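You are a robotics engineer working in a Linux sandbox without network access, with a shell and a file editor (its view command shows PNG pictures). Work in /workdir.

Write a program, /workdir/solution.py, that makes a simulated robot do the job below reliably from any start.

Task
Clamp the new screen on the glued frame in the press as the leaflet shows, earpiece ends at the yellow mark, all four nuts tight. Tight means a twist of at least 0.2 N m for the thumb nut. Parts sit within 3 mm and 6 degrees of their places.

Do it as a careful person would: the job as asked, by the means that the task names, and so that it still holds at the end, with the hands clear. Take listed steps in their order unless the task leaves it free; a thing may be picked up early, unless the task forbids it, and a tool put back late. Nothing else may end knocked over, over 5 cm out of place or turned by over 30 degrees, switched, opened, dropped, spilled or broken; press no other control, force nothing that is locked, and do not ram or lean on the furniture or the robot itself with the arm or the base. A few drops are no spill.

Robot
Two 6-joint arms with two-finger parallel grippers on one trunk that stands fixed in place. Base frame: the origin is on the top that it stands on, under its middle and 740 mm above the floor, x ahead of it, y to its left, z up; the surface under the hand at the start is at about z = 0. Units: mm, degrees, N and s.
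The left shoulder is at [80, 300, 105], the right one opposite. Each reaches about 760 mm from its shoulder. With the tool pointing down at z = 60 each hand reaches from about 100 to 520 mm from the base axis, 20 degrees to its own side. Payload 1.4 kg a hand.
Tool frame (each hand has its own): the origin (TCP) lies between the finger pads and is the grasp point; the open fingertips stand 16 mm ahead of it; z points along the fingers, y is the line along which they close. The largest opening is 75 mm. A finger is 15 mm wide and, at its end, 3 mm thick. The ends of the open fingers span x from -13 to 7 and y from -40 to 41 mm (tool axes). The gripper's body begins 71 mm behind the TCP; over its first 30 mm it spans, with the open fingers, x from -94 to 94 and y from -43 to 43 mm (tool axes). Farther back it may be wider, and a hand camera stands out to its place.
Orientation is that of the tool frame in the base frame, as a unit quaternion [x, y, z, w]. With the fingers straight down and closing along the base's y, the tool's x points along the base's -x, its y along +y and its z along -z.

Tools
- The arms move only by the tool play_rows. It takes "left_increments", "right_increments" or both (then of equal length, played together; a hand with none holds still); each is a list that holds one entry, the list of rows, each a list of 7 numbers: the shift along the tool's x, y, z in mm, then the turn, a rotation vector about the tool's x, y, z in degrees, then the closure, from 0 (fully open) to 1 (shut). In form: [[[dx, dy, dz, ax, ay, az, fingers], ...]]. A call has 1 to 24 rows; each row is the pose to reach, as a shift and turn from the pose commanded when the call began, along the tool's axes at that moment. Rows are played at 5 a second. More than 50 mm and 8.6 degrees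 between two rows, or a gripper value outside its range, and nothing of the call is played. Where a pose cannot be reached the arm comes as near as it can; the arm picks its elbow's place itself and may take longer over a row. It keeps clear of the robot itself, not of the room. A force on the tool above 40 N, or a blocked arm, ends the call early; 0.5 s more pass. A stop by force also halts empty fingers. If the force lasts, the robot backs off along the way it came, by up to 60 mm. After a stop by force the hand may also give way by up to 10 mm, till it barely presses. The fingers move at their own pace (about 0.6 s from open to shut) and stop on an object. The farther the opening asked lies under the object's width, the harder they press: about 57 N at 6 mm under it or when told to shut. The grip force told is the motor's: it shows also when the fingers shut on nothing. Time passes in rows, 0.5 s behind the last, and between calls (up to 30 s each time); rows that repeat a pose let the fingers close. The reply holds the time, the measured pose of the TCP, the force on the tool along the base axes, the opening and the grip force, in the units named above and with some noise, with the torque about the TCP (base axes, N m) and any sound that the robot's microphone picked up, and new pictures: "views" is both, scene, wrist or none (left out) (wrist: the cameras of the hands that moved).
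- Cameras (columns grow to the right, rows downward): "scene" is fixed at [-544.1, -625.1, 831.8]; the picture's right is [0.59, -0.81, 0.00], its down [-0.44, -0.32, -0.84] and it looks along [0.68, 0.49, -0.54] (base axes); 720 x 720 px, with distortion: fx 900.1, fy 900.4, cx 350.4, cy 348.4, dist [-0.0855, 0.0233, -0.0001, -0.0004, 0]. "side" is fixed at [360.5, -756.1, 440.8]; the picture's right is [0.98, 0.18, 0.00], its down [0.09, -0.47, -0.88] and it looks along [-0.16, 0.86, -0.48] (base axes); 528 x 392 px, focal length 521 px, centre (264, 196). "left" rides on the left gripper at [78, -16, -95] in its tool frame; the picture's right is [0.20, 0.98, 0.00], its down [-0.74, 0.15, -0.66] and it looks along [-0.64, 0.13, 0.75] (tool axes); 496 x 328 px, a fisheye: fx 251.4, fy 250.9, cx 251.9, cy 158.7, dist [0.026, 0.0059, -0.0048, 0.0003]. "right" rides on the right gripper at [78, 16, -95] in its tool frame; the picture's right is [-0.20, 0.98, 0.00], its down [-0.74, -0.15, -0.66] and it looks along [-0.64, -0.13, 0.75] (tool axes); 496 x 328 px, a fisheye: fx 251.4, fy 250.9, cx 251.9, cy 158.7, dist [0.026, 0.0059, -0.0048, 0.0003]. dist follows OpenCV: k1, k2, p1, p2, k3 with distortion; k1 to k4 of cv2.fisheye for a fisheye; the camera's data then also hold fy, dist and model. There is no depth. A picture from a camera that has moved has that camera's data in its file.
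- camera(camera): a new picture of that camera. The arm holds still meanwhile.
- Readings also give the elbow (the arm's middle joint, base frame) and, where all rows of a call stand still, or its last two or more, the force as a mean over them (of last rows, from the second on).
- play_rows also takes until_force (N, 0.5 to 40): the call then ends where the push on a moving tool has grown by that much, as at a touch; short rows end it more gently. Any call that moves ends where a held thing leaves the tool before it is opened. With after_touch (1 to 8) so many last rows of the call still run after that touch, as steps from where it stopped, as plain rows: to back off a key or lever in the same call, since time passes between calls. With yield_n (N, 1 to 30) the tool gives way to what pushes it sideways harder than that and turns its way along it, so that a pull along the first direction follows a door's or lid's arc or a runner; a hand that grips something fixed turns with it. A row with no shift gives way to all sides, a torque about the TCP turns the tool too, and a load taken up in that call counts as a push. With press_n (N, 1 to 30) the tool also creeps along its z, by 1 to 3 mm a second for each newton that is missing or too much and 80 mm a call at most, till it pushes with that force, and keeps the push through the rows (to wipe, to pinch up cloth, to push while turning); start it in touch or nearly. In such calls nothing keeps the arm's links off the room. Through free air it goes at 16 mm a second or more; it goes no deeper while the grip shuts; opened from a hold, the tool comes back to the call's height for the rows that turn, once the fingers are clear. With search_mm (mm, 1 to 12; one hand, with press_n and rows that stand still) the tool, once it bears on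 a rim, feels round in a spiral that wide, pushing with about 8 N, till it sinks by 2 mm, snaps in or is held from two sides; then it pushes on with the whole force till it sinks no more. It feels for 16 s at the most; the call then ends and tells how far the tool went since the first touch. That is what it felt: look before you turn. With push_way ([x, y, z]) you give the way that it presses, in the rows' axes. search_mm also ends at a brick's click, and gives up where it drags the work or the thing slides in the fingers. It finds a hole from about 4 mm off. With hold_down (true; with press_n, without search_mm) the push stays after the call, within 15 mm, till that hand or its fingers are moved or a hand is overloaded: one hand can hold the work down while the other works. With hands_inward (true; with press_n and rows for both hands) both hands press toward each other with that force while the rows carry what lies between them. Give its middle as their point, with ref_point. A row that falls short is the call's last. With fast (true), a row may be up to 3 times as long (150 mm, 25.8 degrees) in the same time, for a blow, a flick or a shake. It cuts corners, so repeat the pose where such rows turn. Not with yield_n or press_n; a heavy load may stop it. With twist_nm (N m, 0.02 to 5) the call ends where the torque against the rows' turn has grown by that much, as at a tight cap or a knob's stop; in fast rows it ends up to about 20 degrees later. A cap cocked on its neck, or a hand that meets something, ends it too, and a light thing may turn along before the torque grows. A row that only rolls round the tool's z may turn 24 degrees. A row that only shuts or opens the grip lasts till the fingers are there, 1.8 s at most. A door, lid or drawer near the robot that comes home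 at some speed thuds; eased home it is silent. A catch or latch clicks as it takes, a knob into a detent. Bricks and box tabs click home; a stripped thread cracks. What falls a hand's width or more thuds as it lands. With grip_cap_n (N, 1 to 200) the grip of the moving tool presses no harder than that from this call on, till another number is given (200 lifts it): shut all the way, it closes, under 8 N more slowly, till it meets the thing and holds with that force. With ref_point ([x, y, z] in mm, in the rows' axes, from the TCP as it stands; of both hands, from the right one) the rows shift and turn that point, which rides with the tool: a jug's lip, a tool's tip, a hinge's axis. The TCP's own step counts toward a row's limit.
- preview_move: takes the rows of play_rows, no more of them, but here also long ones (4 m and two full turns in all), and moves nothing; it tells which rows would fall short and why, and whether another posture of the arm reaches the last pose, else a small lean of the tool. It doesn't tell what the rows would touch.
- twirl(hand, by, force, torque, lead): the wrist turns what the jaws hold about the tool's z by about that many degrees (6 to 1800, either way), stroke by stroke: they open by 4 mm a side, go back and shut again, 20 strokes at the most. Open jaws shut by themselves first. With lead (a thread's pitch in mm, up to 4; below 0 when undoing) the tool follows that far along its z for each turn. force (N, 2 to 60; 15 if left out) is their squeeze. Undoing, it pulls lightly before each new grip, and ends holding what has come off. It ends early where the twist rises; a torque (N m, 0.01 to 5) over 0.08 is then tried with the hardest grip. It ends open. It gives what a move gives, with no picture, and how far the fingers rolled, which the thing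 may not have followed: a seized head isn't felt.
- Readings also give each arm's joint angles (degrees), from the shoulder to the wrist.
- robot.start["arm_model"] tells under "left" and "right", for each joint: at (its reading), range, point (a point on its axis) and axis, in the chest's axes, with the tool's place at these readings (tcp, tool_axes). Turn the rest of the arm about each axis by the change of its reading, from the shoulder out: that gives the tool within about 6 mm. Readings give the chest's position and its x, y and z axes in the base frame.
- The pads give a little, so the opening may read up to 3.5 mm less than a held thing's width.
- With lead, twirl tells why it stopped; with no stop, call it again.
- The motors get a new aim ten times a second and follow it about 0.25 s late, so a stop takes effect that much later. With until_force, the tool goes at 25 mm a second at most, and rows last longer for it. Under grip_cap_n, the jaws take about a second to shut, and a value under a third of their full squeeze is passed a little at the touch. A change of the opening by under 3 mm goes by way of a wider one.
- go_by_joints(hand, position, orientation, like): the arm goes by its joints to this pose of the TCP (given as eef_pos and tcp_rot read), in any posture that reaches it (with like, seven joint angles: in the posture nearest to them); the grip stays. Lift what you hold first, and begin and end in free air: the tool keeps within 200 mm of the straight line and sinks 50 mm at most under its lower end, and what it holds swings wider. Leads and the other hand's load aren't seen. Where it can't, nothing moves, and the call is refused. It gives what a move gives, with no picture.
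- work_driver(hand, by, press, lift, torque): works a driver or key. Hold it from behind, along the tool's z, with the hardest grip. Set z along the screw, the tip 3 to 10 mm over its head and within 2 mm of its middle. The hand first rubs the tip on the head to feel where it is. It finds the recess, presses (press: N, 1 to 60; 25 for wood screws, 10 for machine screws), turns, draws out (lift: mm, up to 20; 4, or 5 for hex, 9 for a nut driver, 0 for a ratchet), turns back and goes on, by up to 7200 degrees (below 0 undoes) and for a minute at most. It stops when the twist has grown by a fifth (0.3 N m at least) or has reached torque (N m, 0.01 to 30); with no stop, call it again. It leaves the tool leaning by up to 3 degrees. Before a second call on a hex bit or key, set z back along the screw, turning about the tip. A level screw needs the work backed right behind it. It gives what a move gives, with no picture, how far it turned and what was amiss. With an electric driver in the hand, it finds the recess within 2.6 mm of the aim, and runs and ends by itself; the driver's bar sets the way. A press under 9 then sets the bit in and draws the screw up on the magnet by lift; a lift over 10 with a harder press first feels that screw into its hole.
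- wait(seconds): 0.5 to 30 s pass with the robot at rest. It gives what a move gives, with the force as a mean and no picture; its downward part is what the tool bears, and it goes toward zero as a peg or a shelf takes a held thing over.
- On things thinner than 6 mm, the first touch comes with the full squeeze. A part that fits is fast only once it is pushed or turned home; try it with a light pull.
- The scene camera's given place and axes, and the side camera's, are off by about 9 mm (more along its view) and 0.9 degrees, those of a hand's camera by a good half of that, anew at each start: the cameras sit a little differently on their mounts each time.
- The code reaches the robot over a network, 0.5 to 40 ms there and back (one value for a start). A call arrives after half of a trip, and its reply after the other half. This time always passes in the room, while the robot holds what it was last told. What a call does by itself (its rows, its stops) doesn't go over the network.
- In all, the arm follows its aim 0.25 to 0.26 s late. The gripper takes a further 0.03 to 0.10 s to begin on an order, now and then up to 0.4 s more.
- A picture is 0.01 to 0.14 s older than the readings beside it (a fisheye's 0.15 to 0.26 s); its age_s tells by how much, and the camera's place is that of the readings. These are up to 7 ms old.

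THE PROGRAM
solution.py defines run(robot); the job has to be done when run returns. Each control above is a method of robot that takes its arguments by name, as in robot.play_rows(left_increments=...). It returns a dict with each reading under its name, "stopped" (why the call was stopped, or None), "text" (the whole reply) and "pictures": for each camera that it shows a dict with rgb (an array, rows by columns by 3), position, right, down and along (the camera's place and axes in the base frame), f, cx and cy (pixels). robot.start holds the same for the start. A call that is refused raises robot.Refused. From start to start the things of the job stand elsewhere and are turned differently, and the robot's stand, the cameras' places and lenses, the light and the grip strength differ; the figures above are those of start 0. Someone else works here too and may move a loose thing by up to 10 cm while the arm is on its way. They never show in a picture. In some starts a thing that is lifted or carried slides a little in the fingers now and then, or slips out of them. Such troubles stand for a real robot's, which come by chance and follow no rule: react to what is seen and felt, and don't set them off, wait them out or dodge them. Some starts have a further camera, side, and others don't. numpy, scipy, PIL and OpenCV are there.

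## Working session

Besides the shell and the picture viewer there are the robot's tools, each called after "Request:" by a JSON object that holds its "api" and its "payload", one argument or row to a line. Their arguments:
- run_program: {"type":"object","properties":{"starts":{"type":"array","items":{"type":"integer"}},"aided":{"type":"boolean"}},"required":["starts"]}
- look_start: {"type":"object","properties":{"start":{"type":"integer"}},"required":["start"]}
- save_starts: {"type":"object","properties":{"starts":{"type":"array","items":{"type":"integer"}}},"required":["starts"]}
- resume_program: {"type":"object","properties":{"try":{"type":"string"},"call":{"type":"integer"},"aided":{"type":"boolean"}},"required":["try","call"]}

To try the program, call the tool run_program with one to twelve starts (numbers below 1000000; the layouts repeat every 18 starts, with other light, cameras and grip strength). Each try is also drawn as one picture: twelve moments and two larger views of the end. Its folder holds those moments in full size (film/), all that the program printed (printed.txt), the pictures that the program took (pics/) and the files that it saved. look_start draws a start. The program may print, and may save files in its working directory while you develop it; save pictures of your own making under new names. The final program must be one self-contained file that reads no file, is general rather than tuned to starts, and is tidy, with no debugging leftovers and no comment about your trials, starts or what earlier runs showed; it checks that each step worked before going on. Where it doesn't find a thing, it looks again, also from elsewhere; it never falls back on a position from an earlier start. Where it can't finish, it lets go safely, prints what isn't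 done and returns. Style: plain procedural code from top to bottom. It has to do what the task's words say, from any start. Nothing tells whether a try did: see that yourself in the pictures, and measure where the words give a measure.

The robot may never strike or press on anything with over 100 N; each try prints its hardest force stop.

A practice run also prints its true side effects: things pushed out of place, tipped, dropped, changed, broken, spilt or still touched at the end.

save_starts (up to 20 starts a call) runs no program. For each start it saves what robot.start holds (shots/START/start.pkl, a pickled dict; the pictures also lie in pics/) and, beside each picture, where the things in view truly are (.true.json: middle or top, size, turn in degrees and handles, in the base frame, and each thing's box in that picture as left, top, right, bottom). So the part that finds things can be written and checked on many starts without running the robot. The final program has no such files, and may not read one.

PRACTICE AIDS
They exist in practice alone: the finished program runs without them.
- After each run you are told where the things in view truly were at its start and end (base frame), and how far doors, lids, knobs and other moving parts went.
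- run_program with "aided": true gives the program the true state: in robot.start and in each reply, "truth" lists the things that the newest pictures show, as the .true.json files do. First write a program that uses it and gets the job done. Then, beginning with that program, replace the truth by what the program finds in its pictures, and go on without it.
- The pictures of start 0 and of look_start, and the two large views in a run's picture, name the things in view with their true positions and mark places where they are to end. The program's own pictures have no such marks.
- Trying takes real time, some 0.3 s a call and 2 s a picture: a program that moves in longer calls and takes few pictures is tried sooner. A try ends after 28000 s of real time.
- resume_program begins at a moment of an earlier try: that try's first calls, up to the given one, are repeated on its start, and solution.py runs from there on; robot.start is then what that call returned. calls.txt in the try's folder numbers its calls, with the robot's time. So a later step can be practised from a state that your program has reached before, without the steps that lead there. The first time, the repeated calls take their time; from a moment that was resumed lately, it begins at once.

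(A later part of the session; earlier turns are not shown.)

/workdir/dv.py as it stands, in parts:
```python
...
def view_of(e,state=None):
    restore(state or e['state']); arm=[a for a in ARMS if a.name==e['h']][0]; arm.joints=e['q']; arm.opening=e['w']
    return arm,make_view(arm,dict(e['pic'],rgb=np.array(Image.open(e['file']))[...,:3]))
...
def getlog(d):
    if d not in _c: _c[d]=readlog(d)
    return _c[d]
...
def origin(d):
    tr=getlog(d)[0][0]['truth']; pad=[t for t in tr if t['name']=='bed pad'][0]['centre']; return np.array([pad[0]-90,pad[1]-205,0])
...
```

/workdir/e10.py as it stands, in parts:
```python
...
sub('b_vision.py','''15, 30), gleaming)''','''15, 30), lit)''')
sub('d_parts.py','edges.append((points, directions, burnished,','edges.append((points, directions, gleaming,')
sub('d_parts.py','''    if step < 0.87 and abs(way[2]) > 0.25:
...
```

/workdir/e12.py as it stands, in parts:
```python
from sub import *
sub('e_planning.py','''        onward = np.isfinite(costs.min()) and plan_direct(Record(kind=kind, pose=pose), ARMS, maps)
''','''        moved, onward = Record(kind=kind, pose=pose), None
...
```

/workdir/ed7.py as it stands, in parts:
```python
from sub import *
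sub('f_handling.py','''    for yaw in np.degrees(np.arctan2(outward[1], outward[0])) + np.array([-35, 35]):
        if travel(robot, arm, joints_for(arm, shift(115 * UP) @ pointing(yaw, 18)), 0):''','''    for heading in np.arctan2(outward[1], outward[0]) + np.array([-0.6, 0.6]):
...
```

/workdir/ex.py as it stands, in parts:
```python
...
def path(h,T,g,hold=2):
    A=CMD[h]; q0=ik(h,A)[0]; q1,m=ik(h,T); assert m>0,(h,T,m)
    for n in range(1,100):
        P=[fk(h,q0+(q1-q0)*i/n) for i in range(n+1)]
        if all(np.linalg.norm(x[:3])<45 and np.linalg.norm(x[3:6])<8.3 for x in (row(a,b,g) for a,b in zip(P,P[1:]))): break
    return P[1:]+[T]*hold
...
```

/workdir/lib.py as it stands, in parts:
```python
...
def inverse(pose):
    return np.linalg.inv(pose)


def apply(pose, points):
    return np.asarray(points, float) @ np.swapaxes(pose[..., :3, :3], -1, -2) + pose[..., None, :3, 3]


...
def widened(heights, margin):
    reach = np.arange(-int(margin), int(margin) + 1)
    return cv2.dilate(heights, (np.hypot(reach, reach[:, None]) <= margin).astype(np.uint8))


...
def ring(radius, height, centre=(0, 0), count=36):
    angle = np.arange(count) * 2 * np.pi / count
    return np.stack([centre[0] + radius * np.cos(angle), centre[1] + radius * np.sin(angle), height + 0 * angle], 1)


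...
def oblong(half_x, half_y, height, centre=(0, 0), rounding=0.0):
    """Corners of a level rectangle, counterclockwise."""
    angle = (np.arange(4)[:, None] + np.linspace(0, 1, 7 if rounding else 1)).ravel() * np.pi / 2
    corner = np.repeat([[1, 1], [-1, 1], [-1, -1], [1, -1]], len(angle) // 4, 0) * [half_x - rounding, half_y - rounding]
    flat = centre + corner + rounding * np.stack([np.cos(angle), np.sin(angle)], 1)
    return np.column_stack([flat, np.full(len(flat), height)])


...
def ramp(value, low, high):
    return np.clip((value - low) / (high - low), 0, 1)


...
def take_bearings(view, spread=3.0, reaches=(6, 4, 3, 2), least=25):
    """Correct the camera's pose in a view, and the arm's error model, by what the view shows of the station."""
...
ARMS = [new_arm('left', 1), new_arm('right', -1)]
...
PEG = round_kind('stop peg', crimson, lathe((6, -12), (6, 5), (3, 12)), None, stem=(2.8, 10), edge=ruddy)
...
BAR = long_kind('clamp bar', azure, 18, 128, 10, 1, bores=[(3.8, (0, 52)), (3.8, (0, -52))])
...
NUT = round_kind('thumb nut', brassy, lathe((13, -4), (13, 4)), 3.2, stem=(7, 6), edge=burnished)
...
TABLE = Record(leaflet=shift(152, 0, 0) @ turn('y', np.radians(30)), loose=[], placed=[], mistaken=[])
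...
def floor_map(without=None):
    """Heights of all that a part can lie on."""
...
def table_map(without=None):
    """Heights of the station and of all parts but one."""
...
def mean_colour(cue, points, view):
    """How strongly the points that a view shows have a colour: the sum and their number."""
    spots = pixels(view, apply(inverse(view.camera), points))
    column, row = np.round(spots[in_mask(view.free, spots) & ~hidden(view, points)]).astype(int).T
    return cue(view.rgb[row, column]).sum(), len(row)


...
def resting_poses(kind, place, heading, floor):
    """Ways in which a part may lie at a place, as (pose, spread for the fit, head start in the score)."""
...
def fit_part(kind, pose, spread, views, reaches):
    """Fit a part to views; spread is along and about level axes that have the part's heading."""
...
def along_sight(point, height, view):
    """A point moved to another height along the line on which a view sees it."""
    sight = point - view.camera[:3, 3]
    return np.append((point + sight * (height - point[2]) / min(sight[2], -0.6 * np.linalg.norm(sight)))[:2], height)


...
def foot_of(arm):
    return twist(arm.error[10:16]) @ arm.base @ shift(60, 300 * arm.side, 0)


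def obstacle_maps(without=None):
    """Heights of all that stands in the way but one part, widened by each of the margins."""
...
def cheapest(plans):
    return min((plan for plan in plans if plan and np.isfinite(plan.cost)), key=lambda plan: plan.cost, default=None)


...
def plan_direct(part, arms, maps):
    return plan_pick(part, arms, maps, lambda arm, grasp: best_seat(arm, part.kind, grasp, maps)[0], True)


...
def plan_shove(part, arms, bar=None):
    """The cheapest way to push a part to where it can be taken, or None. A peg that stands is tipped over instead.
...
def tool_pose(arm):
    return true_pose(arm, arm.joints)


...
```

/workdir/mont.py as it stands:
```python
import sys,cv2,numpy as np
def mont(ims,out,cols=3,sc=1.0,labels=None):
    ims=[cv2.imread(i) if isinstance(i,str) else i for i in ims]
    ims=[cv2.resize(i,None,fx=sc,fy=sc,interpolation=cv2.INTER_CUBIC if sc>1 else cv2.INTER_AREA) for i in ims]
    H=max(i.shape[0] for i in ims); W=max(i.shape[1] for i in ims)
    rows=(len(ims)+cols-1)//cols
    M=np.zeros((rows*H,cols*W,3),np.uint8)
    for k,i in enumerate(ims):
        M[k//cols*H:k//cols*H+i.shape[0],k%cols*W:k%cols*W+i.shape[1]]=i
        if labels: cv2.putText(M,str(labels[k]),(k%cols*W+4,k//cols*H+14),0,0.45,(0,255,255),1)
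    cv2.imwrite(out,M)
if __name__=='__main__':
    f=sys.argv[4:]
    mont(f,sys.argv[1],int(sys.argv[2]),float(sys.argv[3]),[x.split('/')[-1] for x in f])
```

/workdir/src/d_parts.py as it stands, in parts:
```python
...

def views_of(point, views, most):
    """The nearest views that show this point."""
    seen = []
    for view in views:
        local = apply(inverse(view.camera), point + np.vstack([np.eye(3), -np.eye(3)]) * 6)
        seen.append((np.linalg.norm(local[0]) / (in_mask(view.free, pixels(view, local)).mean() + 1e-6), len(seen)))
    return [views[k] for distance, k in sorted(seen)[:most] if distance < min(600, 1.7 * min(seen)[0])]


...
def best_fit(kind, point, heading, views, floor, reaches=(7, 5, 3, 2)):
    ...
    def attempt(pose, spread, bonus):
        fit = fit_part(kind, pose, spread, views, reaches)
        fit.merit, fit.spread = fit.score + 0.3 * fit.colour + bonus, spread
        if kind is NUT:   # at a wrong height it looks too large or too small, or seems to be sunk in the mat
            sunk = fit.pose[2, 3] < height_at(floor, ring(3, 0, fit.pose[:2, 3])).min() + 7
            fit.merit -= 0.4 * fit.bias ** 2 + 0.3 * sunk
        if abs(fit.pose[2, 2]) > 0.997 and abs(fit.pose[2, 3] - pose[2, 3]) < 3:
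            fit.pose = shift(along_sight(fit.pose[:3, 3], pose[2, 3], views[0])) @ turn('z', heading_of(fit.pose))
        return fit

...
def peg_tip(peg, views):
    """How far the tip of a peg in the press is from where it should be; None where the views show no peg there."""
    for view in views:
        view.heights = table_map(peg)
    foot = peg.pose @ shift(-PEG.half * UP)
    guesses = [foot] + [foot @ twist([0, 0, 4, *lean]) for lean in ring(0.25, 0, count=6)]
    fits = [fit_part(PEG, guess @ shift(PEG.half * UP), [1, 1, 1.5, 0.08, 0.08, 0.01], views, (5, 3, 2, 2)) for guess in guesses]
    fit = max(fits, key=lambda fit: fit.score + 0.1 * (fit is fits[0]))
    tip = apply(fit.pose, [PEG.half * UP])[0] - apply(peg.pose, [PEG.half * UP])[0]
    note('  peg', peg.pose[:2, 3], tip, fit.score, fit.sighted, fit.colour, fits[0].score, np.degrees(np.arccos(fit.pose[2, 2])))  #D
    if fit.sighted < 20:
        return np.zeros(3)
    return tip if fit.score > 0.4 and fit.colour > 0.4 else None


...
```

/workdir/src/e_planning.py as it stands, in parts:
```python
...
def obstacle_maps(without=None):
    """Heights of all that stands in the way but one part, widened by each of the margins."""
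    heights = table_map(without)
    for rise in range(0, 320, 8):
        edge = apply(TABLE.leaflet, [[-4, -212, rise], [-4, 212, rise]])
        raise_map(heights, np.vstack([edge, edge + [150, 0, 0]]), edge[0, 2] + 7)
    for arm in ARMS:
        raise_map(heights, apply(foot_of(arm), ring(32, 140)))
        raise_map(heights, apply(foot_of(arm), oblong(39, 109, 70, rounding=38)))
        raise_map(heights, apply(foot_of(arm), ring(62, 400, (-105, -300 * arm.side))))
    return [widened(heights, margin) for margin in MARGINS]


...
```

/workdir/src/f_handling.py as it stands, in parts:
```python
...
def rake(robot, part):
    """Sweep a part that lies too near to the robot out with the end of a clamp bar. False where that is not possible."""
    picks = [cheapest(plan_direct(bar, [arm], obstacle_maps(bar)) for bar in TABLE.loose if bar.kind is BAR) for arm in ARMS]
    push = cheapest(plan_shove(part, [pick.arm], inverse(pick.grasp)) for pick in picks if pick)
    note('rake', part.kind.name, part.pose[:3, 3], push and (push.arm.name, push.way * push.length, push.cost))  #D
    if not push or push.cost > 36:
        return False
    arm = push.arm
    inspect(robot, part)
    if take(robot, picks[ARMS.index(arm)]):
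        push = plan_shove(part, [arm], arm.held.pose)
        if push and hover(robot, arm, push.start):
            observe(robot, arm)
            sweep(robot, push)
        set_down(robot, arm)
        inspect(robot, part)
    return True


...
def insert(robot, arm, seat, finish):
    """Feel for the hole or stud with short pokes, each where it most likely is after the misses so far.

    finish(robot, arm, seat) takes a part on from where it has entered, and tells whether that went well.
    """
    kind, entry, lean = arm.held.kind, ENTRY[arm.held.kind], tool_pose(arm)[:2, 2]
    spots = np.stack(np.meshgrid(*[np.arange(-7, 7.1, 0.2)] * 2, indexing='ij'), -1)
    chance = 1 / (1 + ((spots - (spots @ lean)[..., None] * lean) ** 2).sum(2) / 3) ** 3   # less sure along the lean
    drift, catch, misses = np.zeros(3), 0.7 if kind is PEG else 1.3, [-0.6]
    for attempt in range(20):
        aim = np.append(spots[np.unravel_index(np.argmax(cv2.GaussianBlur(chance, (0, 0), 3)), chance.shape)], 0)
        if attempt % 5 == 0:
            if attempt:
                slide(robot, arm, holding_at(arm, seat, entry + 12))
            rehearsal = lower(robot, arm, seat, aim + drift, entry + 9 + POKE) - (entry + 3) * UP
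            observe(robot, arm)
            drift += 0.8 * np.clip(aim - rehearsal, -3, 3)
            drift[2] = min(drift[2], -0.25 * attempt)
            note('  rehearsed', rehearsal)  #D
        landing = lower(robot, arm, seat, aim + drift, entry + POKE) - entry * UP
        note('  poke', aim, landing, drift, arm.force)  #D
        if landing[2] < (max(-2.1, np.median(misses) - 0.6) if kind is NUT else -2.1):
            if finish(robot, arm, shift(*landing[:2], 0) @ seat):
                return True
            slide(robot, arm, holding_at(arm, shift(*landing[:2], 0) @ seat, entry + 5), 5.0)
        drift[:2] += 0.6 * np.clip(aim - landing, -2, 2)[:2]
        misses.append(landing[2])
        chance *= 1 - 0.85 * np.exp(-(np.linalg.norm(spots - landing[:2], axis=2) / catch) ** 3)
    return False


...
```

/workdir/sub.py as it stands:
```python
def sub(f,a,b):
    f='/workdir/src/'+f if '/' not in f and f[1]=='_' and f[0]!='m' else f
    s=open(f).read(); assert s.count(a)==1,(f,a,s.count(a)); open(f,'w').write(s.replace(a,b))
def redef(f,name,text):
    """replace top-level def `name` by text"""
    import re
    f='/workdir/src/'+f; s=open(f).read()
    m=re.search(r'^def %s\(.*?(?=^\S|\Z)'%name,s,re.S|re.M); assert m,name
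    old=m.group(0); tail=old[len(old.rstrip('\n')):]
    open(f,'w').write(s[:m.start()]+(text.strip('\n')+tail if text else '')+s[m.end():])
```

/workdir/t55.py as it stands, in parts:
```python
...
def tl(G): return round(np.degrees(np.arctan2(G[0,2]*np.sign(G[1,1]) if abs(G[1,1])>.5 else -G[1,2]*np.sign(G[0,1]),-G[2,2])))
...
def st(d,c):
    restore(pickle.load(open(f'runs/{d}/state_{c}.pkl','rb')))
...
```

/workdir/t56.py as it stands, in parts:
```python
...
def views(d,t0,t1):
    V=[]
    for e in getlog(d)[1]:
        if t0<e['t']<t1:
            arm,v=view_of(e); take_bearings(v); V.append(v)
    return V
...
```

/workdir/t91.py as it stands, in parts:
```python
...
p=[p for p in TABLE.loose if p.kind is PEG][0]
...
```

View /workdir/v/a.png

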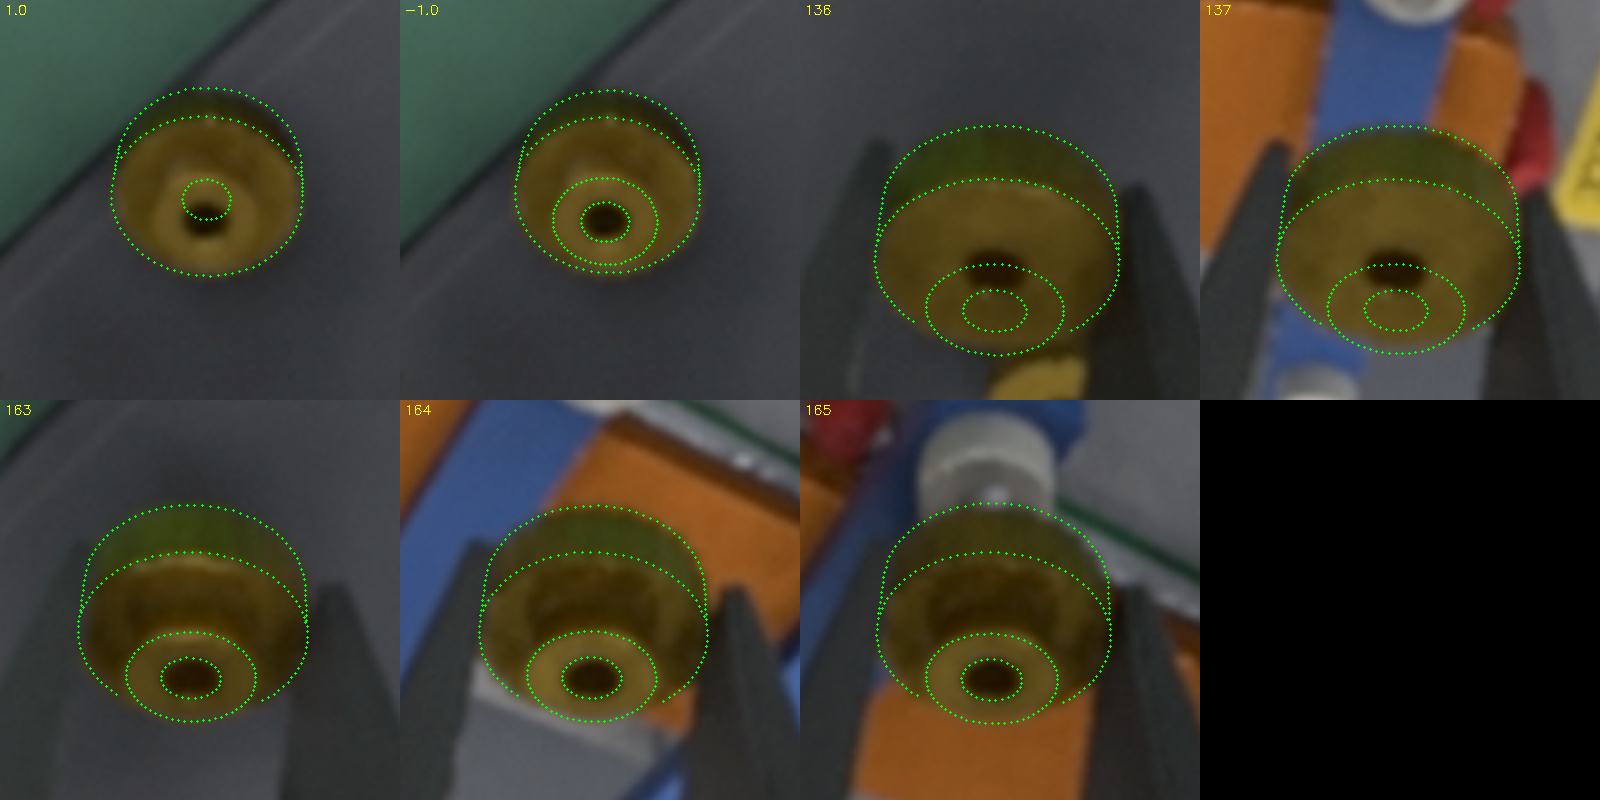

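```bash
cd /workdir && cat > t116.py <<'E'
from dv import *
import lib,sys,glob
from multiprocessing import Pool
def bore_shows(pose, views):
    """How plainly the bore in the face of a nut that is in view stands out from that face, from 0 to 1."""
    def brightness(radius):
        points = ring(radius, 4 if pose[2, 2] > 0 else -10, count=10)
        total, count = np.sum([mean_colour(bright, apply(pose, points), view) for view in views], 0)
        return total / max(count, 1)
    return 1 - brightness(1.7) / (brightness(5) + 0.01)
def job(d):
    out=[]
    try: L,P=getlog(d)
    except Exception: return out
    for e in P:
        if e['held'] or not 40<e['w']<52 or e['t']<700: continue
        arm,v=view_of(e); nuts=[p for p in TABLE.loose if p.kind is NUT]
        if not nuts: continue
        tp=tool_pose(arm)[:3,3]; part=min(nuts,key=lambda p:np.linalg.norm(p.pose[:3,3]-tp))
        if np.linalg.norm(part.pose[:2,3]-tp[:2])>25 or tp[2]-part.pose[2,3]>75: continue
        v.heights = widened(table_map(), 1.5); take_bearings(v); v.heights=widened(table_map(part),1.5)
        floor=floor_map(); point=part.pose[:3,3]; res={}
        for pose,spread,bonus in resting_poses(NUT, point[:2], 0, floor):
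            pose[:3, 3] = along_sight(point, pose[2, 3], v)
            if abs(pose[2,2])>.999:
                fit=fit_part(NUT,pose,spread,[v],(14,9,6,4,3,2)); m=fit.score+.3*fit.colour+bonus-.4*fit.bias**2; k=int(np.sign(pose[2,2]))
                if k not in res or m>res[k][0]: res[k]=(m,fit.score,bore_shows(fit.pose,[v]))
        out.append(f"{d} t{e['t']:.0f} z{part.pose[2,2]:.1f} up {np.round(res[1],2)} down {np.round(res[-1],2)}")
    return out
if __name__=='__main__':
    ds=[os.path.basename(d) for d in sorted(glob.glob('runs/032_*'))]
    with Pool(6) as p:
        for o in p.imap(job,ds):
            for l in o: print(l)
E
nproc; timeout 200 python t116.py
```

```text
2
032_start36 t1280 z1.0 up [1.14 0.81 0.5 ] down [0.72 0.49 0.09]
032_start36 t1320 z1.0 up [1.18 0.8  0.66] down [0.79 0.53 0.14]
032_start36 t1370 z1.0 up [1.2  0.86 0.73] down [ 0.82  0.58 -0.17]
032_start36 t1411 z1.0 up [1.1  0.78 0.75] down [0.44 0.33 0.09]
032_start37 t894 z1.0 up [1.2  0.87 0.67] down [ 0.74  0.5  -0.07]
032_start37 t940 z1.0 up [1.27 0.9  0.66] down [ 0.82  0.56 -0.11]
032_start37 t989 z1.0 up [1.22 0.87 0.77] down [ 0.7   0.5  -0.05]
032_start37 t1042 z1.0 up [1.14 0.79 0.63] down [0.62 0.41 0.09]
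032_start38 t1158 z1.0 up [1.23 0.85 0.64] down [ 0.8   0.57 -0.11]
032_start38 t1277 z1.0 up [1.19 0.81 0.34] down [0.78 0.51 0.09]
032_start38 t1328 z1.0 up [1.21 0.87 0.79] down [ 0.78  0.52 -0.01]
032_start38 t1372 z1.0 up [1.24 0.87 0.67] down [ 0.82  0.55 -0.17]
032_start38 t1421 z1.0 up [1.14 0.81 0.63] down [0.6  0.42 0.12]
032_start40 t2350 z1.0 up [1.15 0.77 0.67] down [ 0.8   0.51 -0.02]
032_start40 t2400 z1.0 up [1.24 0.87 0.62] down [0.8  0.54 0.12]
032_start40 t2451 z1.0 up [1.18 0.85 0.55] down [ 0.74  0.5  -0.03]
032_start40 t2499 z1.0 up [1.18 0.81 0.58] down [ 0.73  0.52 -0.1 ]
032_start42 t964 z1.0 up [ 0.08  0.   -0.01] down [0.   0.   0.01]
032_start42 t1069 z1.0 up [1.23 0.86 0.84] down [0.74 0.45 0.  ]
032_start42 t1112 z1.0 up [1.26 0.89 0.79] down [0.81 0.51 0.04]
032_start42 t1229 z1.0 up [0.92 0.64 0.05] down [0.97 0.67 0.8 ]
032_start42 t2898 z1.0 up [ 1.04  0.73 -0.02] down [1.02 0.73 0.77]
032_start42 t4505 z1.0 up [ 1.05  0.74 -0.13] down [1.02 0.72 0.75]
032_start42 t6025 z1.0 up [ 0.91  0.65 -0.48] down [1.02 0.76 0.73]
032_start42 t6140 z1.0 up [ 0.49  0.27 -0.32] down [0.36 0.19 0.08]
032_start42 t6251 z1.0 up [ 0.44  0.23 -0.27] down [ 0.48  0.3  -0.01]
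032_start42 t6351 z1.0 up [0.61 0.37 0.8 ] down [0.48 0.29 0.06]
032_start42 t6452 z1.0 up [1.11 0.78 0.8 ] down [ 0.72  0.48 -0.12]
032_start42 t6508 z1.0 up [1.26 0.9  0.68] down [ 0.78  0.53 -0.14]
032_start42 t6571 z0.7 up [ 0.44  0.22 -0.04] down [ 0.35  0.23 -0.12]
032_start42 t6778 z1.0 up [ 1.03  0.71 -0.66] down [ 0.38  0.17 -0.17]
032_start42 t7149 z1.0 up [ 1.05  0.71 -0.4 ] down [1.03 0.74 0.78]
032_start42 t8625 z1.0 up [ 1.05  0.71 -0.03] down [1.17 0.88 0.71]
032_start42 t9944 z1.0 up [ 1.01  0.71 -0.77] down [ 0.54  0.24 -0.15]
032_start42 t10458 z1.0 up [1.01 0.68 0.29] down [1.04 0.77 0.7 ]
032_start42 t10579 z1.0 up [1.06 0.72 0.28] down [1.04 0.76 0.78]
032_start42 t11590 z1.0 up [1.04 0.66 0.03] down [0.91 0.63 0.6 ]
032_start42 t11611 z1.0 up [0.19 0.12 0.13] down [0.11 0.13 0.12]
032_start42 t11743 z1.0 up [1.23 0.87 0.83] down [0.78 0.51 0.01]
032_start42 t11748 z1.0 up [1.15 0.79 0.87] down [ 0.76  0.48 -0.1 ]
032_start44 t1191 z1.0 up [1.22 0.84 0.87] down [ 0.74  0.47 -0.01]
032_start44 t1235 z1.0 up [1.26 0.88 0.43] down [ 0.78  0.54 -0.01]
032_start44 t1280 z1.0 up [1.2  0.86 0.6 ] down [ 0.74  0.51 -0.13]
032_start44 t1340 z0.7 up [ 0.46  0.22 -0.1 ] down [0.39 0.22 0.26]
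032_start44 t1443 z0.7 up [0.3  0.19 0.12] down [ 0.27  0.24 -0.29]
032_start44 t1550 z1.0 up [1.23 0.89 0.57] down [ 0.84  0.58 -0.08]
032_start46 t1157 z-0.0 up [0.6  0.31 0.03] down [ 0.53  0.27 -0.05]
032_start46 t1203 z-0.0 up [0.61 0.39 0.18] down [0.49 0.33 0.12]
032_start46 t1255 z1.0 up [1.15 0.79 0.52] down [0.7  0.45 0.02]
032_start46 t1317 z0.7 up [0.67 0.36 0.32] down [0.53 0.3  0.19]
032_start46 t1377 z1.0 up [1.14 0.76 0.77] down [0.74 0.46 0.63]
032_start47 t1021 z1.0 up [1.18 0.83 0.59] down [0.68 0.51 0.13]
032_start47 t1058 z1.0 up [0.75 0.43 0.15] down [0.59 0.34 0.15]
032_start47 t1063 z1.0 up [0.82 0.48 0.6 ] down [ 0.59  0.35 -0.09]
032_start47 t1147 z0.7 up [0.67 0.35 0.28] down [0.56 0.26 0.22]
032_start47 t1209 z1.0 up [1.26 0.88 0.77] down [0.81 0.54 0.72]
032_start49 t2019 z1.0 up [1.21 0.83 0.4 ] down [0.83 0.55 0.05]
032_start49 t2065 z1.0 up [0.93 0.56 0.7 ] down [0.68 0.39 0.14]
032_start49 t2109 z1.0 up [1.26 0.88 0.54] down [ 0.82  0.53 -0.17]
032_start49 t2154 z1.0 up [1.17 0.83 0.75] down [0.58 0.4  0.02]
032_start51 t1270 z1.0 up [1.24 0.86 0.6 ] down [0.78 0.49 0.  ]
032_start51 t1314 z0.7 up [0.73 0.41 0.39] down [0.59 0.35 0.35]
032_start51 t1368 z1.0 up [0.7  0.39 0.67] down [ 0.56  0.33 -0.13]
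032_start51 t1425 z1.0 up [1.   0.69 0.58] down [ 0.49  0.31 -0.13]
032_start59 t952 z1.0 up [1.26 0.88 0.45] down [0.79 0.51 0.09]
032_start59 t995 z1.0 up [1.27 0.9  0.6 ] down [ 0.88  0.59 -0.16]
032_start59 t1115 z1.0 up [1.26 0.89 0.56] down [ 0.81  0.51 -0.01]
032_start59 t1158 z1.0 up [1.23 0.86 0.75] down [ 0.75  0.47 -0.16]
032_start59 t1203 z1.0 up [1.21 0.88 0.65] down [ 0.72  0.5  -0.15]
```

```bash
cd /workdir && for d in runs/03[02]_start*; do [ -f $d/notes.txt ] && awk -v d=$d '/^  goal/{if(n>1)s=s" "n; n=0} /^  threaded/{n++} END{if(n>1)s=s" "n; print d, s}' $d/notes.txt; done; cat > t117.py <<'E'
from t55 import *
import lib,time
lib.note=print
d='032_start86'
for c in (184,343):
    st(d,c); part=[p for p in TABLE.loose if p.kind is PEG][0]; lib.TRACE=1
    print('feet',[foot_of(a)[:3,3] for a in ARMS],part.pose[:3,3],[b.pose[:3,3] for b in TABLE.loose if b.kind is BAR])
    picks = [cheapest(plan_direct(bar, [arm], obstacle_maps(bar)) for bar in TABLE.loose if bar.kind is BAR) for arm in ARMS]
    for pick in picks:
        print(pick and (pick.arm.name,pick.cost,pick.grasp[:3,3],tl(pick.grasp)))
        if pick:
            t=time.time(); p=plan_shove(part,[pick.arm],inverse(pick.grasp)); print(p and (p.way,p.cost,p.start[:3,3]),time.time()-t)
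E
python t117.py | grep -v "inf\] None"; awk '/== call 184/,/== call 212/' runs/032_start86/notes.txt | grep -v preview | cut -c1-170
```

```text
runs/030_start14 
runs/030_start2 
runs/030_start20 
runs/030_start23 
runs/030_start32 
runs/030_start41 
runs/030_start50 
runs/030_start68 
runs/032_start36 
runs/032_start37 
runs/032_start38 
runs/032_start40 
runs/032_start42  20 20 20 20 20 20 20 20 20 20 20 20 20 20 20 20 20 20 20 20 3 5 19 20 20
runs/032_start44 
runs/032_start46 
runs/032_start47 
runs/032_start49 
runs/032_start51 
runs/032_start59 
runs/032_start86 
feet [array([-268.59,  248.48,   -3.93]), array([-286.81, -350.83,   -2.77])] [-233.61 -261.31   22.  ] [array([-188.58,  202.52,    5.  ]), array([-31.14, 297.25,  13.  ])]
('left', np.float64(0.7591308641975307), array([ -0.  , -10.59,  13.55]), 7)
[ 0.51 -0.86  0.  ] 12 [4.02] ('right', np.float64(25.392513593492346))
[ 0.77 -0.64  0.  ] 12 [5.12] ('right', np.float64(15.161768338617241))
(array([ 0.77, -0.64,  0.  ]), np.float64(29.9620538062117), array([-211.16, -193.46,   40.55])) 0.34065699577331543
('right', np.float64(13.853709622613465), array([-0.  , 10.49, 13.71]), 28)
[-0.18  0.98  0.  ] 12 [23.38] ('right', np.float64(21.51258970702535))
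[-0.17 -0.99  0.  ] 12 [2.88] None
[ 0.18 -0.98  0.  ] 12 [5.4] None
[ 0.51 -0.86  0.  ] 12 [15.5] ('right', np.float64(25.392513593492346))
(array([ 0.51, -0.86,  0.  ]), np.float64(45.38298429137498), array([-189.3 , -205.44,   40.71])) 0.4455897808074951
feet [array([-268.91,  248.85,   -4.18]), array([-287.2 , -350.85,   -2.96])] [-233.15 -261.56   22.  ] [array([-189.46,  200.88,    5.  ]), array([-263.2,   17.9,    5. ])]
('left', np.float64(3.1453721418305385), array([-0.  , 14.38, 13.  ]), 0)
[ 0.51 -0.86  0.  ] 12 [1.48] ('right', np.float64(24.45126671595644))
(array([ 0.51, -0.86,  0.  ]), np.float64(37.432739567173755), array([-186.08, -203.22,   40.  ])) 0.17724251747131348
('right', np.float64(2.263060236556537), array([ -0.  , -13.51,  13.71]), 28)
[-0.19  0.98  0.  ] 12 [20.21] ('right', np.float64(21.69271579924422))
[-0.16 -0.99  0.  ] 12 [4.27] None
[ 0.19 -0.98  0.  ] 12 [6.91] None
[ 0.51 -0.86  0.  ] 12 [24.79] ('right', np.float64(24.45126671595644))
(array([-0.19,  0.98,  0.  ]), np.float64(44.03795255771555), array([-186.49, -278.93,   40.71])) 0.45534825325012207
== call 184 t 340.6 08:47:03 cpu 58
rake stop peg [-233.61 -261.31   22.  ] ('left', array([ 9.25, -7.65,  0.  ]), (29.9620538062117))
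  travel right 0.25 3
  travel left 0.0 1
  bearings 91 97 [1.05 0.7  0.4 ] [ 0.03 -0.18 -0.26]
  close fit [0.07 0.32 0.  ] ((0.84), (1.0), (1.0))
  settle [-1.1  -0.73 -0.77] [-0.07 -0.02  0.1  -0.02 -0.04 -0.03]
  settle [ 0.46 -0.91  1.08] [-0.17 -0.11  0.08  0.02 -0.05 -0.06]
  settle [1.37 0.04 0.65] [-0.18 -0.17  0.06 -0.07 -0.03 -0.04]
  grip 17.1 [-0.3  0.4  1.1] 38 tilt 7.0 True 0.22
  held 142 161 0.76 [-0.54 -0.15  0.18  0.   -0.22  0.26] slid 0.76 [-0.63 -0.13  0.35  0.02 -0.32  0.3 ] 
  bearings 102 105 [1.28 0.76 0.69] [ 0.16 -0.08 -0.18]
  travel left 0.25 3
  held 144 161 0.76 [-0.13  0.09  0.34 -0.13 -0.14  0.06] slid 0.76 [-0.2   0.1   0.48 -0.11 -0.21  0.09] 
  bearings 12 13 [1.28 0.76 0.69] [ 0.16 -0.08 -0.18]
SETBACK something is in the way of the left hand
== call 212 t 414.8 08:48:17 cpu 77
```

```bash
cd /workdir && grep -h "^rake" -r runs/02[4-9]_*/notes.txt runs/03*/notes.txt --with-filename | sed 's/array//; s/notes.txt//' | cut -c1-150 | awk -F: '{c[$1]++; if(c[$1]<=3)print}'; python - <<'E'
from dv import *
d='032_start86'; L,P=getlog(d); o=origin(d)
for e in L:
    if e['tag']=='play' and 395<e['t']<416: print(round(e['t'],1),e['h'],e['T'][:3,3].round(1),e['F'],[(t['name'][:5],(np.array(t['centre'])-o).round().tolist(),t['tilt'],t['yaw']) for t in e.get('truth') or [] if t['name'] in('clamp bar','stop peg') or 'bar' in t['name']][:3])
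print(BAR.length,BAR.width)
E
awk '/== call 271/,/== call 285/' runs/032_start86/notes.txt | grep -v preview | cut -c1-170;  grep -v "^  \(travel\|bearings\|settle\|held\|poke\|rehearsed\|pushed\|preview\)" runs/030_start32/notes.txt | awk '/== call 190/,0' | cut -c1-160 | head -40
```

```text
runs/030_start14/:rake stop peg [-233.35 -261.18   22.  ] ('left', ([11.25, -4.17,  0.  ]), (23.76411766565939))
runs/030_start14/:rake stop peg [-234.54 -260.92   22.  ] ('left', ([11.26, -4.15,  0.  ]), (27.28773876593216))
runs/030_start14/:rake stop peg [-223.95 -278.91    5.69] None
runs/030_start32/:rake stop peg [-233.76 -261.17   22.  ] ('left', ([11.22, -4.26,  0.  ]), (24.81176573778099))
runs/030_start32/:rake stop peg [-234.44 -261.02   22.  ] ('left', ([11.29, -4.08,  0.  ]), (26.978420519579306))
runs/030_start32/:rake stop peg [-234.41 -260.6    22.  ] ('left', ([10.92, -4.97,  0.  ]), (27.393136064378737))
runs/030_start50/:rake stop peg [-233.37 -261.08   22.  ] ('left', ([11.29, -4.07,  0.  ]), (23.826641617559645))
runs/030_start50/:rake stop peg [-233.98 -260.46   22.  ] ('left', ([11.53, -3.31,  0.  ]), (28.924777419651317))
runs/030_start50/:rake stop peg [-219.91 -284.13    5.42] None
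runs/030_start68/:rake stop peg [-233.58 -261.16   22.  ] ('left', ([11.23, -4.23,  0.  ]), (23.790039284378622))
runs/030_start68/:rake stop peg [-234.95 -260.94   22.  ] ('left', ([11.22, -4.25,  0.  ]), (27.540824096253324))
runs/030_start68/:rake stop peg [-221.62 -284.34    5.41] None
runs/032_start40/:rake stop peg [-215.14   -8.2     6.35] ('left', ([-23.11,   9.54,   0.  ]), (15.91589272946606))
runs/032_start40/:rake stop peg [-220.11    5.69    5.9 ] ('left', ([-9.74, 23.03,  0.  ]), (18.734641349103782))
runs/032_start40/:rake stop peg [-221.36    6.43    6.11] ('left', ([-9.67, 23.05,  0.  ]), (19.494344208350856))
runs/032_start49/:rake stop peg [  70.41 -140.42   14.33] None
runs/032_start49/:rake stop peg [  51.74 -155.34   14.55] None
runs/032_start49/:rake stop peg [  51.09 -194.04   14.18] None
runs/032_start86/:rake stop peg [-233.61 -261.31   22.  ] ('left', ([ 9.25, -7.65,  0.  ]), (29.9620538062117))
runs/032_start86/:rake stop peg [-234.25 -260.86   22.  ] ('right', ([ 2.07, 11.82,  0.  ]), (31.685909813871493))
runs/032_start86/:rake stop peg [-233.15 -261.56   22.  ] ('left', ([  6.18, -10.29,   0.  ]), (37.432739567173755))
397.1 left [-43.  298.2  25.9] [-0.4 -0.3  1. ] [('stop ', [0.0, 69.0, 31.0], 0, 58.0), ('stop ', [-36.0, -52.0, 31.0], 0, -64.0), ('stop ', [36.0, 52.0, 31.0], 0, -77.0)]
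398.4 left [-43.  297.7  26. ] [-0.3  0.4  1.1] [('stop ', [0.0, 69.0, 31.0], 0, 58.0), ('stop ', [-36.0, -52.0, 31.0], 0, -64.0), ('stop ', [36.0, 52.0, 31.0], 0, -77.0)]
400.0 left [-43.4 297.3  70.4] [-0.4 -0.2 -1.1] [('stop ', [0.0, 69.0, 31.0], 0, 58.0), ('stop ', [-36.0, -52.0, 31.0], 0, -64.0), ('stop ', [36.0, 52.0, 31.0], 0, -77.0)]
400.7 left [-43.7 297.3  70.8] [ 0.   0.6 -0.8] [('stop ', [0.0, 69.0, 31.0], 0, 58.0), ('stop ', [-36.0, -52.0, 31.0], 0, -64.0), ('stop ', [36.0, 52.0, 31.0], 0, -77.0)]
406.8 left [-118.3 -143.9  121.2] [-1.4  3.6 -2.3] [('stop ', [0.0, 69.0, 31.0], 0, 58.0), ('stop ', [-36.0, -52.0, 31.0], 0, -64.0), ('stop ', [36.0, 52.0, 31.0], 0, -77.0)]
408.9 left [-209.  -191.6   90.6] [ 0.6 -1.   0.7] [('stop ', [0.0, 69.0, 31.0], 0, 58.0), ('stop ', [-36.0, -52.0, 31.0], 0, -64.0), ('stop ', [36.0, 52.0, 31.0], 0, -77.0)]
409.6 left [-209.1 -191.6   90.2] [-0.1 -1.3 -0.6] [('stop ', [0.0, 69.0, 31.0], 0, 58.0), ('stop ', [-36.0, -52.0, 31.0], 0, -64.0), ('stop ', [36.0, 52.0, 31.0], 0, -77.0)]
412.3 left [-209.3 -190.1   70.3] [0.1 2.3 1.8] [('stop ', [0.0, 69.0, 31.0], 0, 58.0), ('stop ', [-36.0, -52.0, 31.0], 0, -64.0), ('stop ', [36.0, 52.0, 31.0], 0, -77.0)]
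414.8 left [-209.7 -191.8   53.3] [0.9 0.4 4.9] [('stop ', [0.0, 69.0, 31.0], 0, 58.0), ('stop ', [-36.0, -52.0, 31.0], 0, -64.0), ('stop ', [36.0, 52.0, 31.0], 0, -77.0)]
128 18
== call 271 t 522.1 08:50:00 cpu 92
rake stop peg [-234.25 -260.86   22.  ] ('right', array([ 2.07, 11.82,  0.  ]), (31.685909813871493))
  travel right 0.0 1
  bearings 61 62 [1.79 1.22 0.23] [ 0.17 -0.14  0.14]
  close fit [0.67 0.97 0.  ] ((0.91), (1.0), (1.0))
  travel right 143.8 3
  bearings 229 247 [1.28 0.47 0.28] [ 0.11 -0.21  0.13]
  close fit [-1.41  1.05  0.  ] ((0.93), (1.0), (1.0))
  settle [-0.27  0.54 -1.92] [ 0.03  0.12 -0.03 -0.06  0.03 -0.01]
  settle [-0.59  0.56 -0.7 ] [ 0.06  0.18 -0.06 -0.08  0.01 -0.02]
  grip 0.0 [-0.2  0.4 -0.6] 38 tilt 14.0 True 0.7
SETBACK the fingers missed the clamp bar
== call 285 t 574.3 08:51:05 cpu 111
== call 190 t 361.0 08:03:37 cpu 71
rake stop peg [-233.76 -261.17   22.  ] ('left', array([11.22, -4.26,  0.  ]), (24.81176573778099))
  close fit [0.1  0.13 0.  ] ((0.85), (1.0), (1.0))
  grip 17.1 [ 0.3 -0.2  0.1] 38 tilt 7.0 True 0.22
  stop: None ["left hand out of reach, approached as far as the arm can: row 2 (row 2: the arm would meet the robot's body; short by 5.0 mm and 1.0 degrees)"]
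SETBACK the left arm did not get through: out of reach
== call 220 t 445.0 08:04:55 cpu 96
  set down 0.56 [-240.  100.    5.] 1.0
  close fit [-1.64  1.44  0.  ] ((0.84), (1.0), (1.0))
  sits [-1.35 -2.83 -0.07] [ 1.   -0.66 -0.  ] 0.15 123 0.0
== call 280 t 552.8 08:06:23 cpu 113
rake stop peg [-234.44 -261.02   22.  ] ('left', array([11.29, -4.08,  0.  ]), (26.978420519579306))
  close fit [-0.02  0.55  0.  ] ((0.87), (1.0), (1.0))
  close fit [-0.46  1.92  0.  ] ((0.82), (1.0), (1.0))
  grip 16.8 [0.3 0.3 1.4] 38 tilt 7.0 True 0.01
  set down 0.03 [-240.  100.    5.] 1.0
  close fit [-0.53  2.73  0.  ] ((0.89), (0.99), (1.0))
  close fit [ 0.05 -0.13  0.  ] ((0.86), (1.0), (1.0))
== call 311 t 637.6 08:07:33 cpu 139
stop peg right [-234.41 -260.6    22.  ] 1.0 True 19.97
== call 322 t 660.2 08:08:18 cpu 160
rake stop peg [-234.41 -260.6    22.  ] ('left', array([10.92, -4.97,  0.  ]), (27.393136064378737))
  close fit [-0.02  0.05  0.  ] ((0.83), (1.0), (1.0))
  close fit [-0.93  2.26  0.  ] ((0.83), (1.0), (1.0))
  grip 17.1 [0.  0.5 1.6] 38 tilt 7.0 True 0.02
  shoved 17.38 0.0 [0.1 3.  1.1]
  shoved -15.72 17.38 [-0.3  0.9 -1.3]
  set down 0.56 [-240.  100.    5.] 1.0
  close fit [-1.1   1.27  0.  ] ((0.87), (0.99), (1.0))
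== call 360 t 753.6 08:09:52 cpu 187
rake stop peg [-215.68 -293.27    6.  ] None
shove stop peg right [-215.68 -293.27    6.  ] [19.63 72.38  0.  ] 16.92
  close fit [-8.87 15.13 -0.94] ((0.87), (1.0), (0.01))
  shoved 4.88 0.0 [-0.2 -0.5  0.8]
  shoved 0.18 4.88 [-0.1 -0.5  1.3]
  close fit [ -7.47  -8.05 -16.84] ((0.73), (1.0), (-0.0))
== call 377 t 823.4 08:11:30 cpu 238
stop peg right [-212.24 -214.02    5.16] -0.0 False 17.66
  close fit [1.96 1.8  0.09] ((0.93), (0.99), (-0.02))
  grip 10.4 [ 0.4 -0.5  0.4] 32.0 tilt 28.0 False 17.03
```

```bash
cd /workdir && cp -r src old/src_ctx12 && grep -n "^TABLE" -A2 src/*.py && cat src/y_debug.py && python - <<'E'
from sub import *
sub('d_parts.py',"return tip if fit.score > 0.4 and fit.colour > 0.4 else None","return tip if fit.score > (0.4 if fit.colour > 0.4 else 0.6) else None")
sub('d_parts.py','''def views_of(point, views, most):''','''def bore_shows(pose, view):
    """How plainly a view shows the dark bore of a nut at this pose, from 0 to 1. That tells which way up it lies."""
    face = 4 if (inverse(pose) @ view.camera)[2, 3] > 0 else -10
    (inner, inner_count), (outer, outer_count) = (mean_colour(bright, apply(pose, ring(radius, face, count=10)), view) for radius in (1.7, 5))
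    return ramp(1 - inner * outer_count / (outer * inner_count + 0.01), 0.3, 0.6) if inner_count and outer_count else 0


def views_of(point, views, most):''')
sub('d_parts.py',"fit.merit -= 0.4 * fit.bias ** 2 + 0.3 * sunk","fit.merit += 0.25 * bore_shows(fit.pose, views[0]) - 0.4 * fit.bias ** 2 - 0.3 * sunk")
sub('e_planning.py',"oblong(39, 109, 70, rounding=38)","oblong(39, 109, 70, rounding=31)")
sub('f_handling.py',"if not push or push.cost > 36:","if not push or push.cost > 45:")
sub('f_handling.py',"drift, catch, misses = np.zeros(3), 0.7 if kind is PEG else 1.3, [-0.6]","drift, catch, misses, false_starts = np.zeros(3), 0.7 if kind is PEG else 1.3, [-0.6], 0")
sub('f_handling.py',"""entry + 5), 5.0)
""","""entry + 5), 5.0)
            false_starts += 1
            if kind is NUT and false_starts == 3:
                break
""")
E
grep -n "merit" src/d_parts.py; sed -n 290,360p src/d_parts.py
```

```text
src/d_parts.py:54:TABLE = Record(leaflet=shift(152, 0, 0) @ turn('y', np.radians(30)), loose=[], placed=[], mistaken=[])
src/d_parts.py-55-LEAFLET = np.array([[0, 210, 320], [0, 210, 0], [0, -210, 0], [0, -210, 320.0]])
src/d_parts.py-56-
def snapshot():  #D
    part = lambda p: p and (KINDS.index(p.kind), p.pose, {k: v for k, v in p.__dict__.items() if k in ('turns', 'origin')})  #D
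    return dict(arms=[dict(a.__dict__, held=part(a.held), sights=list(a.sights), shunned=list(a.shunned)) for a in ARMS], leaflet=TABLE.leaflet, loose=[part(p) for p in TABLE.loose], placed=[part(p) for p in TABLE.placed])  #D
def restore(s):  #D
    part = lambda p: p and Record(kind=KINDS[p[0]], pose=next((g for g in KINDS[p[0]].goals if np.allclose(g, p[1], atol=2.1) and np.allclose(g[:3, :3], p[1][:3, :3])), p[1]), **(p[2] if len(p) > 2 else {}))  #D
    for a, d in zip(ARMS, s['arms']): a.__dict__.update(d); a.held = part(a.held); a.sights = list(a.sights); a.shunned = [s for s in a.shunned if s[0].ndim == 2]  #D
    TABLE.leaflet, TABLE.loose, TABLE.placed = s['leaflet'], [part(p) for p in s['loose']], [part(p) for p in s['placed']]  #D
class Counted:  #D
    def __init__(self, robot): self.robot, self.start, self.Refused, self.calls, self.t = robot, robot.start, robot.Refused, 0, 0  #D
    def __getattr__(self, name):  #D
        def call(**k):  #D
            r = getattr(self.robot, name)(**k); self.calls += 1; self.t = r.get('t', self.t); return r  #D
        return call  #D
def checkpoint(robot):  #D
    pickle.dump(snapshot(), open(f'state_{robot.calls}.pkl', 'wb')); note('== call', robot.calls, 't', robot.t, time.strftime('%T'), 'cpu', round(time.process_time()))  #D
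    if robot.t > globals().get('LIMIT', 1e9) or len(TABLE.placed) >= globals().get('MOST', 99): raise SystemExit  #D
228:        fit.merit, fit.spread = fit.score + 0.3 * fit.colour + bonus, spread
231:            fit.merit += 0.25 * bore_shows(fit.pose, views[0]) - 0.4 * fit.bias ** 2 - 0.3 * sunk
242:    fit = max((attempt(*way) for way in ways), key=lambda fit: fit.merit)
245:        fit = max([fit] + ends, key=lambda fit: fit.merit)
262:        fit = again if again and again.merit > fit.merit else fit
340:                fit.merit += 0.5 * min(likeness, 0.9) + (0 if kind.round else 0.3)
341:                fit.merit -= 0.3 * sum(other.kind is kind and overlaps(fit, other) for other in TABLE.mistaken)
343:    for part in sorted(found, key=lambda fit: -fit.merit):
        weight = cv2.remap(mask.astype(np.float32), spots, None, cv2.INTER_NEAREST) * ramp(-np.linalg.norm(local, axis=2), -600, -200) ** 2
        for cue in cues:
            totals[cue] += weight * cv2.remap(cue(view.rgb).astype(np.float32), spots, None, cv2.INTER_LINEAR)
        weights = weights + weight
    return {cue: (total / weights).astype(np.float32) for cue, total in totals.items()}


def likely_places(kind, colours, grid, cell):
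    """Places and headings where the top view looks like this kind of part, the best first."""
    headings = np.radians(np.arange(0, 1 if kind.round else 180 if kind.symmetric else 360, 6))
    half = int((kind.length / 2 + 24) / cell)
    scores = []
    for heading in headings:
        stencils = {cue: np.zeros((2 * half + 1, 2 * half + 1), np.float32) for cue, _, _ in kind.marks}
        for cue, points, weight in kind.marks:
            cells = np.round(apply(turn('z', heading), points)[:, :2] / cell).astype(int) + half
            np.add.at(stencils[cue], tuple(cells.T), weight / len(points))
        scores.append(sum(cv2.filter2D(colours[cue], -1, stencil, borderType=cv2.BORDER_CONSTANT)
                          for cue, stencil in stencils.items()))
    best, chosen, places = np.max(scores, 0), np.argmax(scores, 0), []
    while best.max() > 0.25 and len(places) < (12 if kind.round else 4 if kind.symmetric else 8):
        spot = np.unravel_index(np.argmax(best), best.shape)
        places.append((grid[spot], headings[chosen[spot]], float(best[spot])))
        across = apply(turn('z', -places[-1][1]), np.dstack([grid - grid[spot], 0 * best]))
        best[(np.abs(across[..., 0]) < 0.8 * kind.width + 8) & (np.abs(across[..., 1]) < 0.8 * kind.length + 8)] = 0
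    return places


def overlaps(part, other):
    """Whether the middle of a part lies in another, seen from above."""
    hull = cv2.convexHull(solid(other)[:, :2].astype(np.float32))
    return cv2.pointPolygonTest(hull, part.pose[:2, 3].tolist(), True) > -4


def free_goals(kind):
    """The places in the press that still lack a part of this kind."""
    return [goal for goal in kind.goals if not any(part.pose is goal for part in TABLE.placed)]


def find_parts(views):
    """List anew the loose parts that the views show."""
    cell, floor, found, kinds, TABLE.loose = 3.0, floor_map(), [], [kind for kind in KINDS if free_goals(kind)], []
    grid = np.stack(np.meshgrid(np.arange(-430, 330, cell), np.arange(-650, 590, cell), indexing='ij'), -1)
    colours = top_view(views, {mark[0] for kind in kinds if kind is not PEG for mark in kind.marks}, 10, floor, grid)
    if PEG in kinds:
        colours.update(top_view(views, [crimson], 17, floor, grid))
    for kind in kinds:
        for place, heading, likeness in likely_places(kind, colours, grid, cell):
            fit = best_fit(kind, np.append(place, height_at(floor, place) + (17 if kind is PEG else 10)), heading, views, floor)
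            if convincing(fit, floor, 0.46):
                fit.merit += 0.5 * min(likeness, 0.9) + (0 if kind.round else 0.3)
                fit.merit -= 0.3 * sum(other.kind is kind and overlaps(fit, other) for other in TABLE.mistaken)
                found.append(fit)
    for part in sorted(found, key=lambda fit: -fit.merit):
        known = sum(other.kind is part.kind for other in TABLE.loose)
        rivals = TABLE.loose + [other for other in TABLE.placed if other.kind is part.kind]
        if known < len(free_goals(part.kind)) and not any(overlaps(part, other) for other in rivals):
            TABLE.loose.append(part)


def find_leaflet(views):
    def edges(view, transform):
        return [(*sample_line(LEAFLET, 12, closed=False), white, True)]

    fit = fit_pose(TABLE.leaflet, [10, 15, 3, 0.02, 0.05, 0.05], views, lambda view, poses: inverse(view.camera) @ poses,
                   edges, (14, 10, 6, 4, 3), 1.0)
    TABLE.leaflet = fit.pose
    return fit
```

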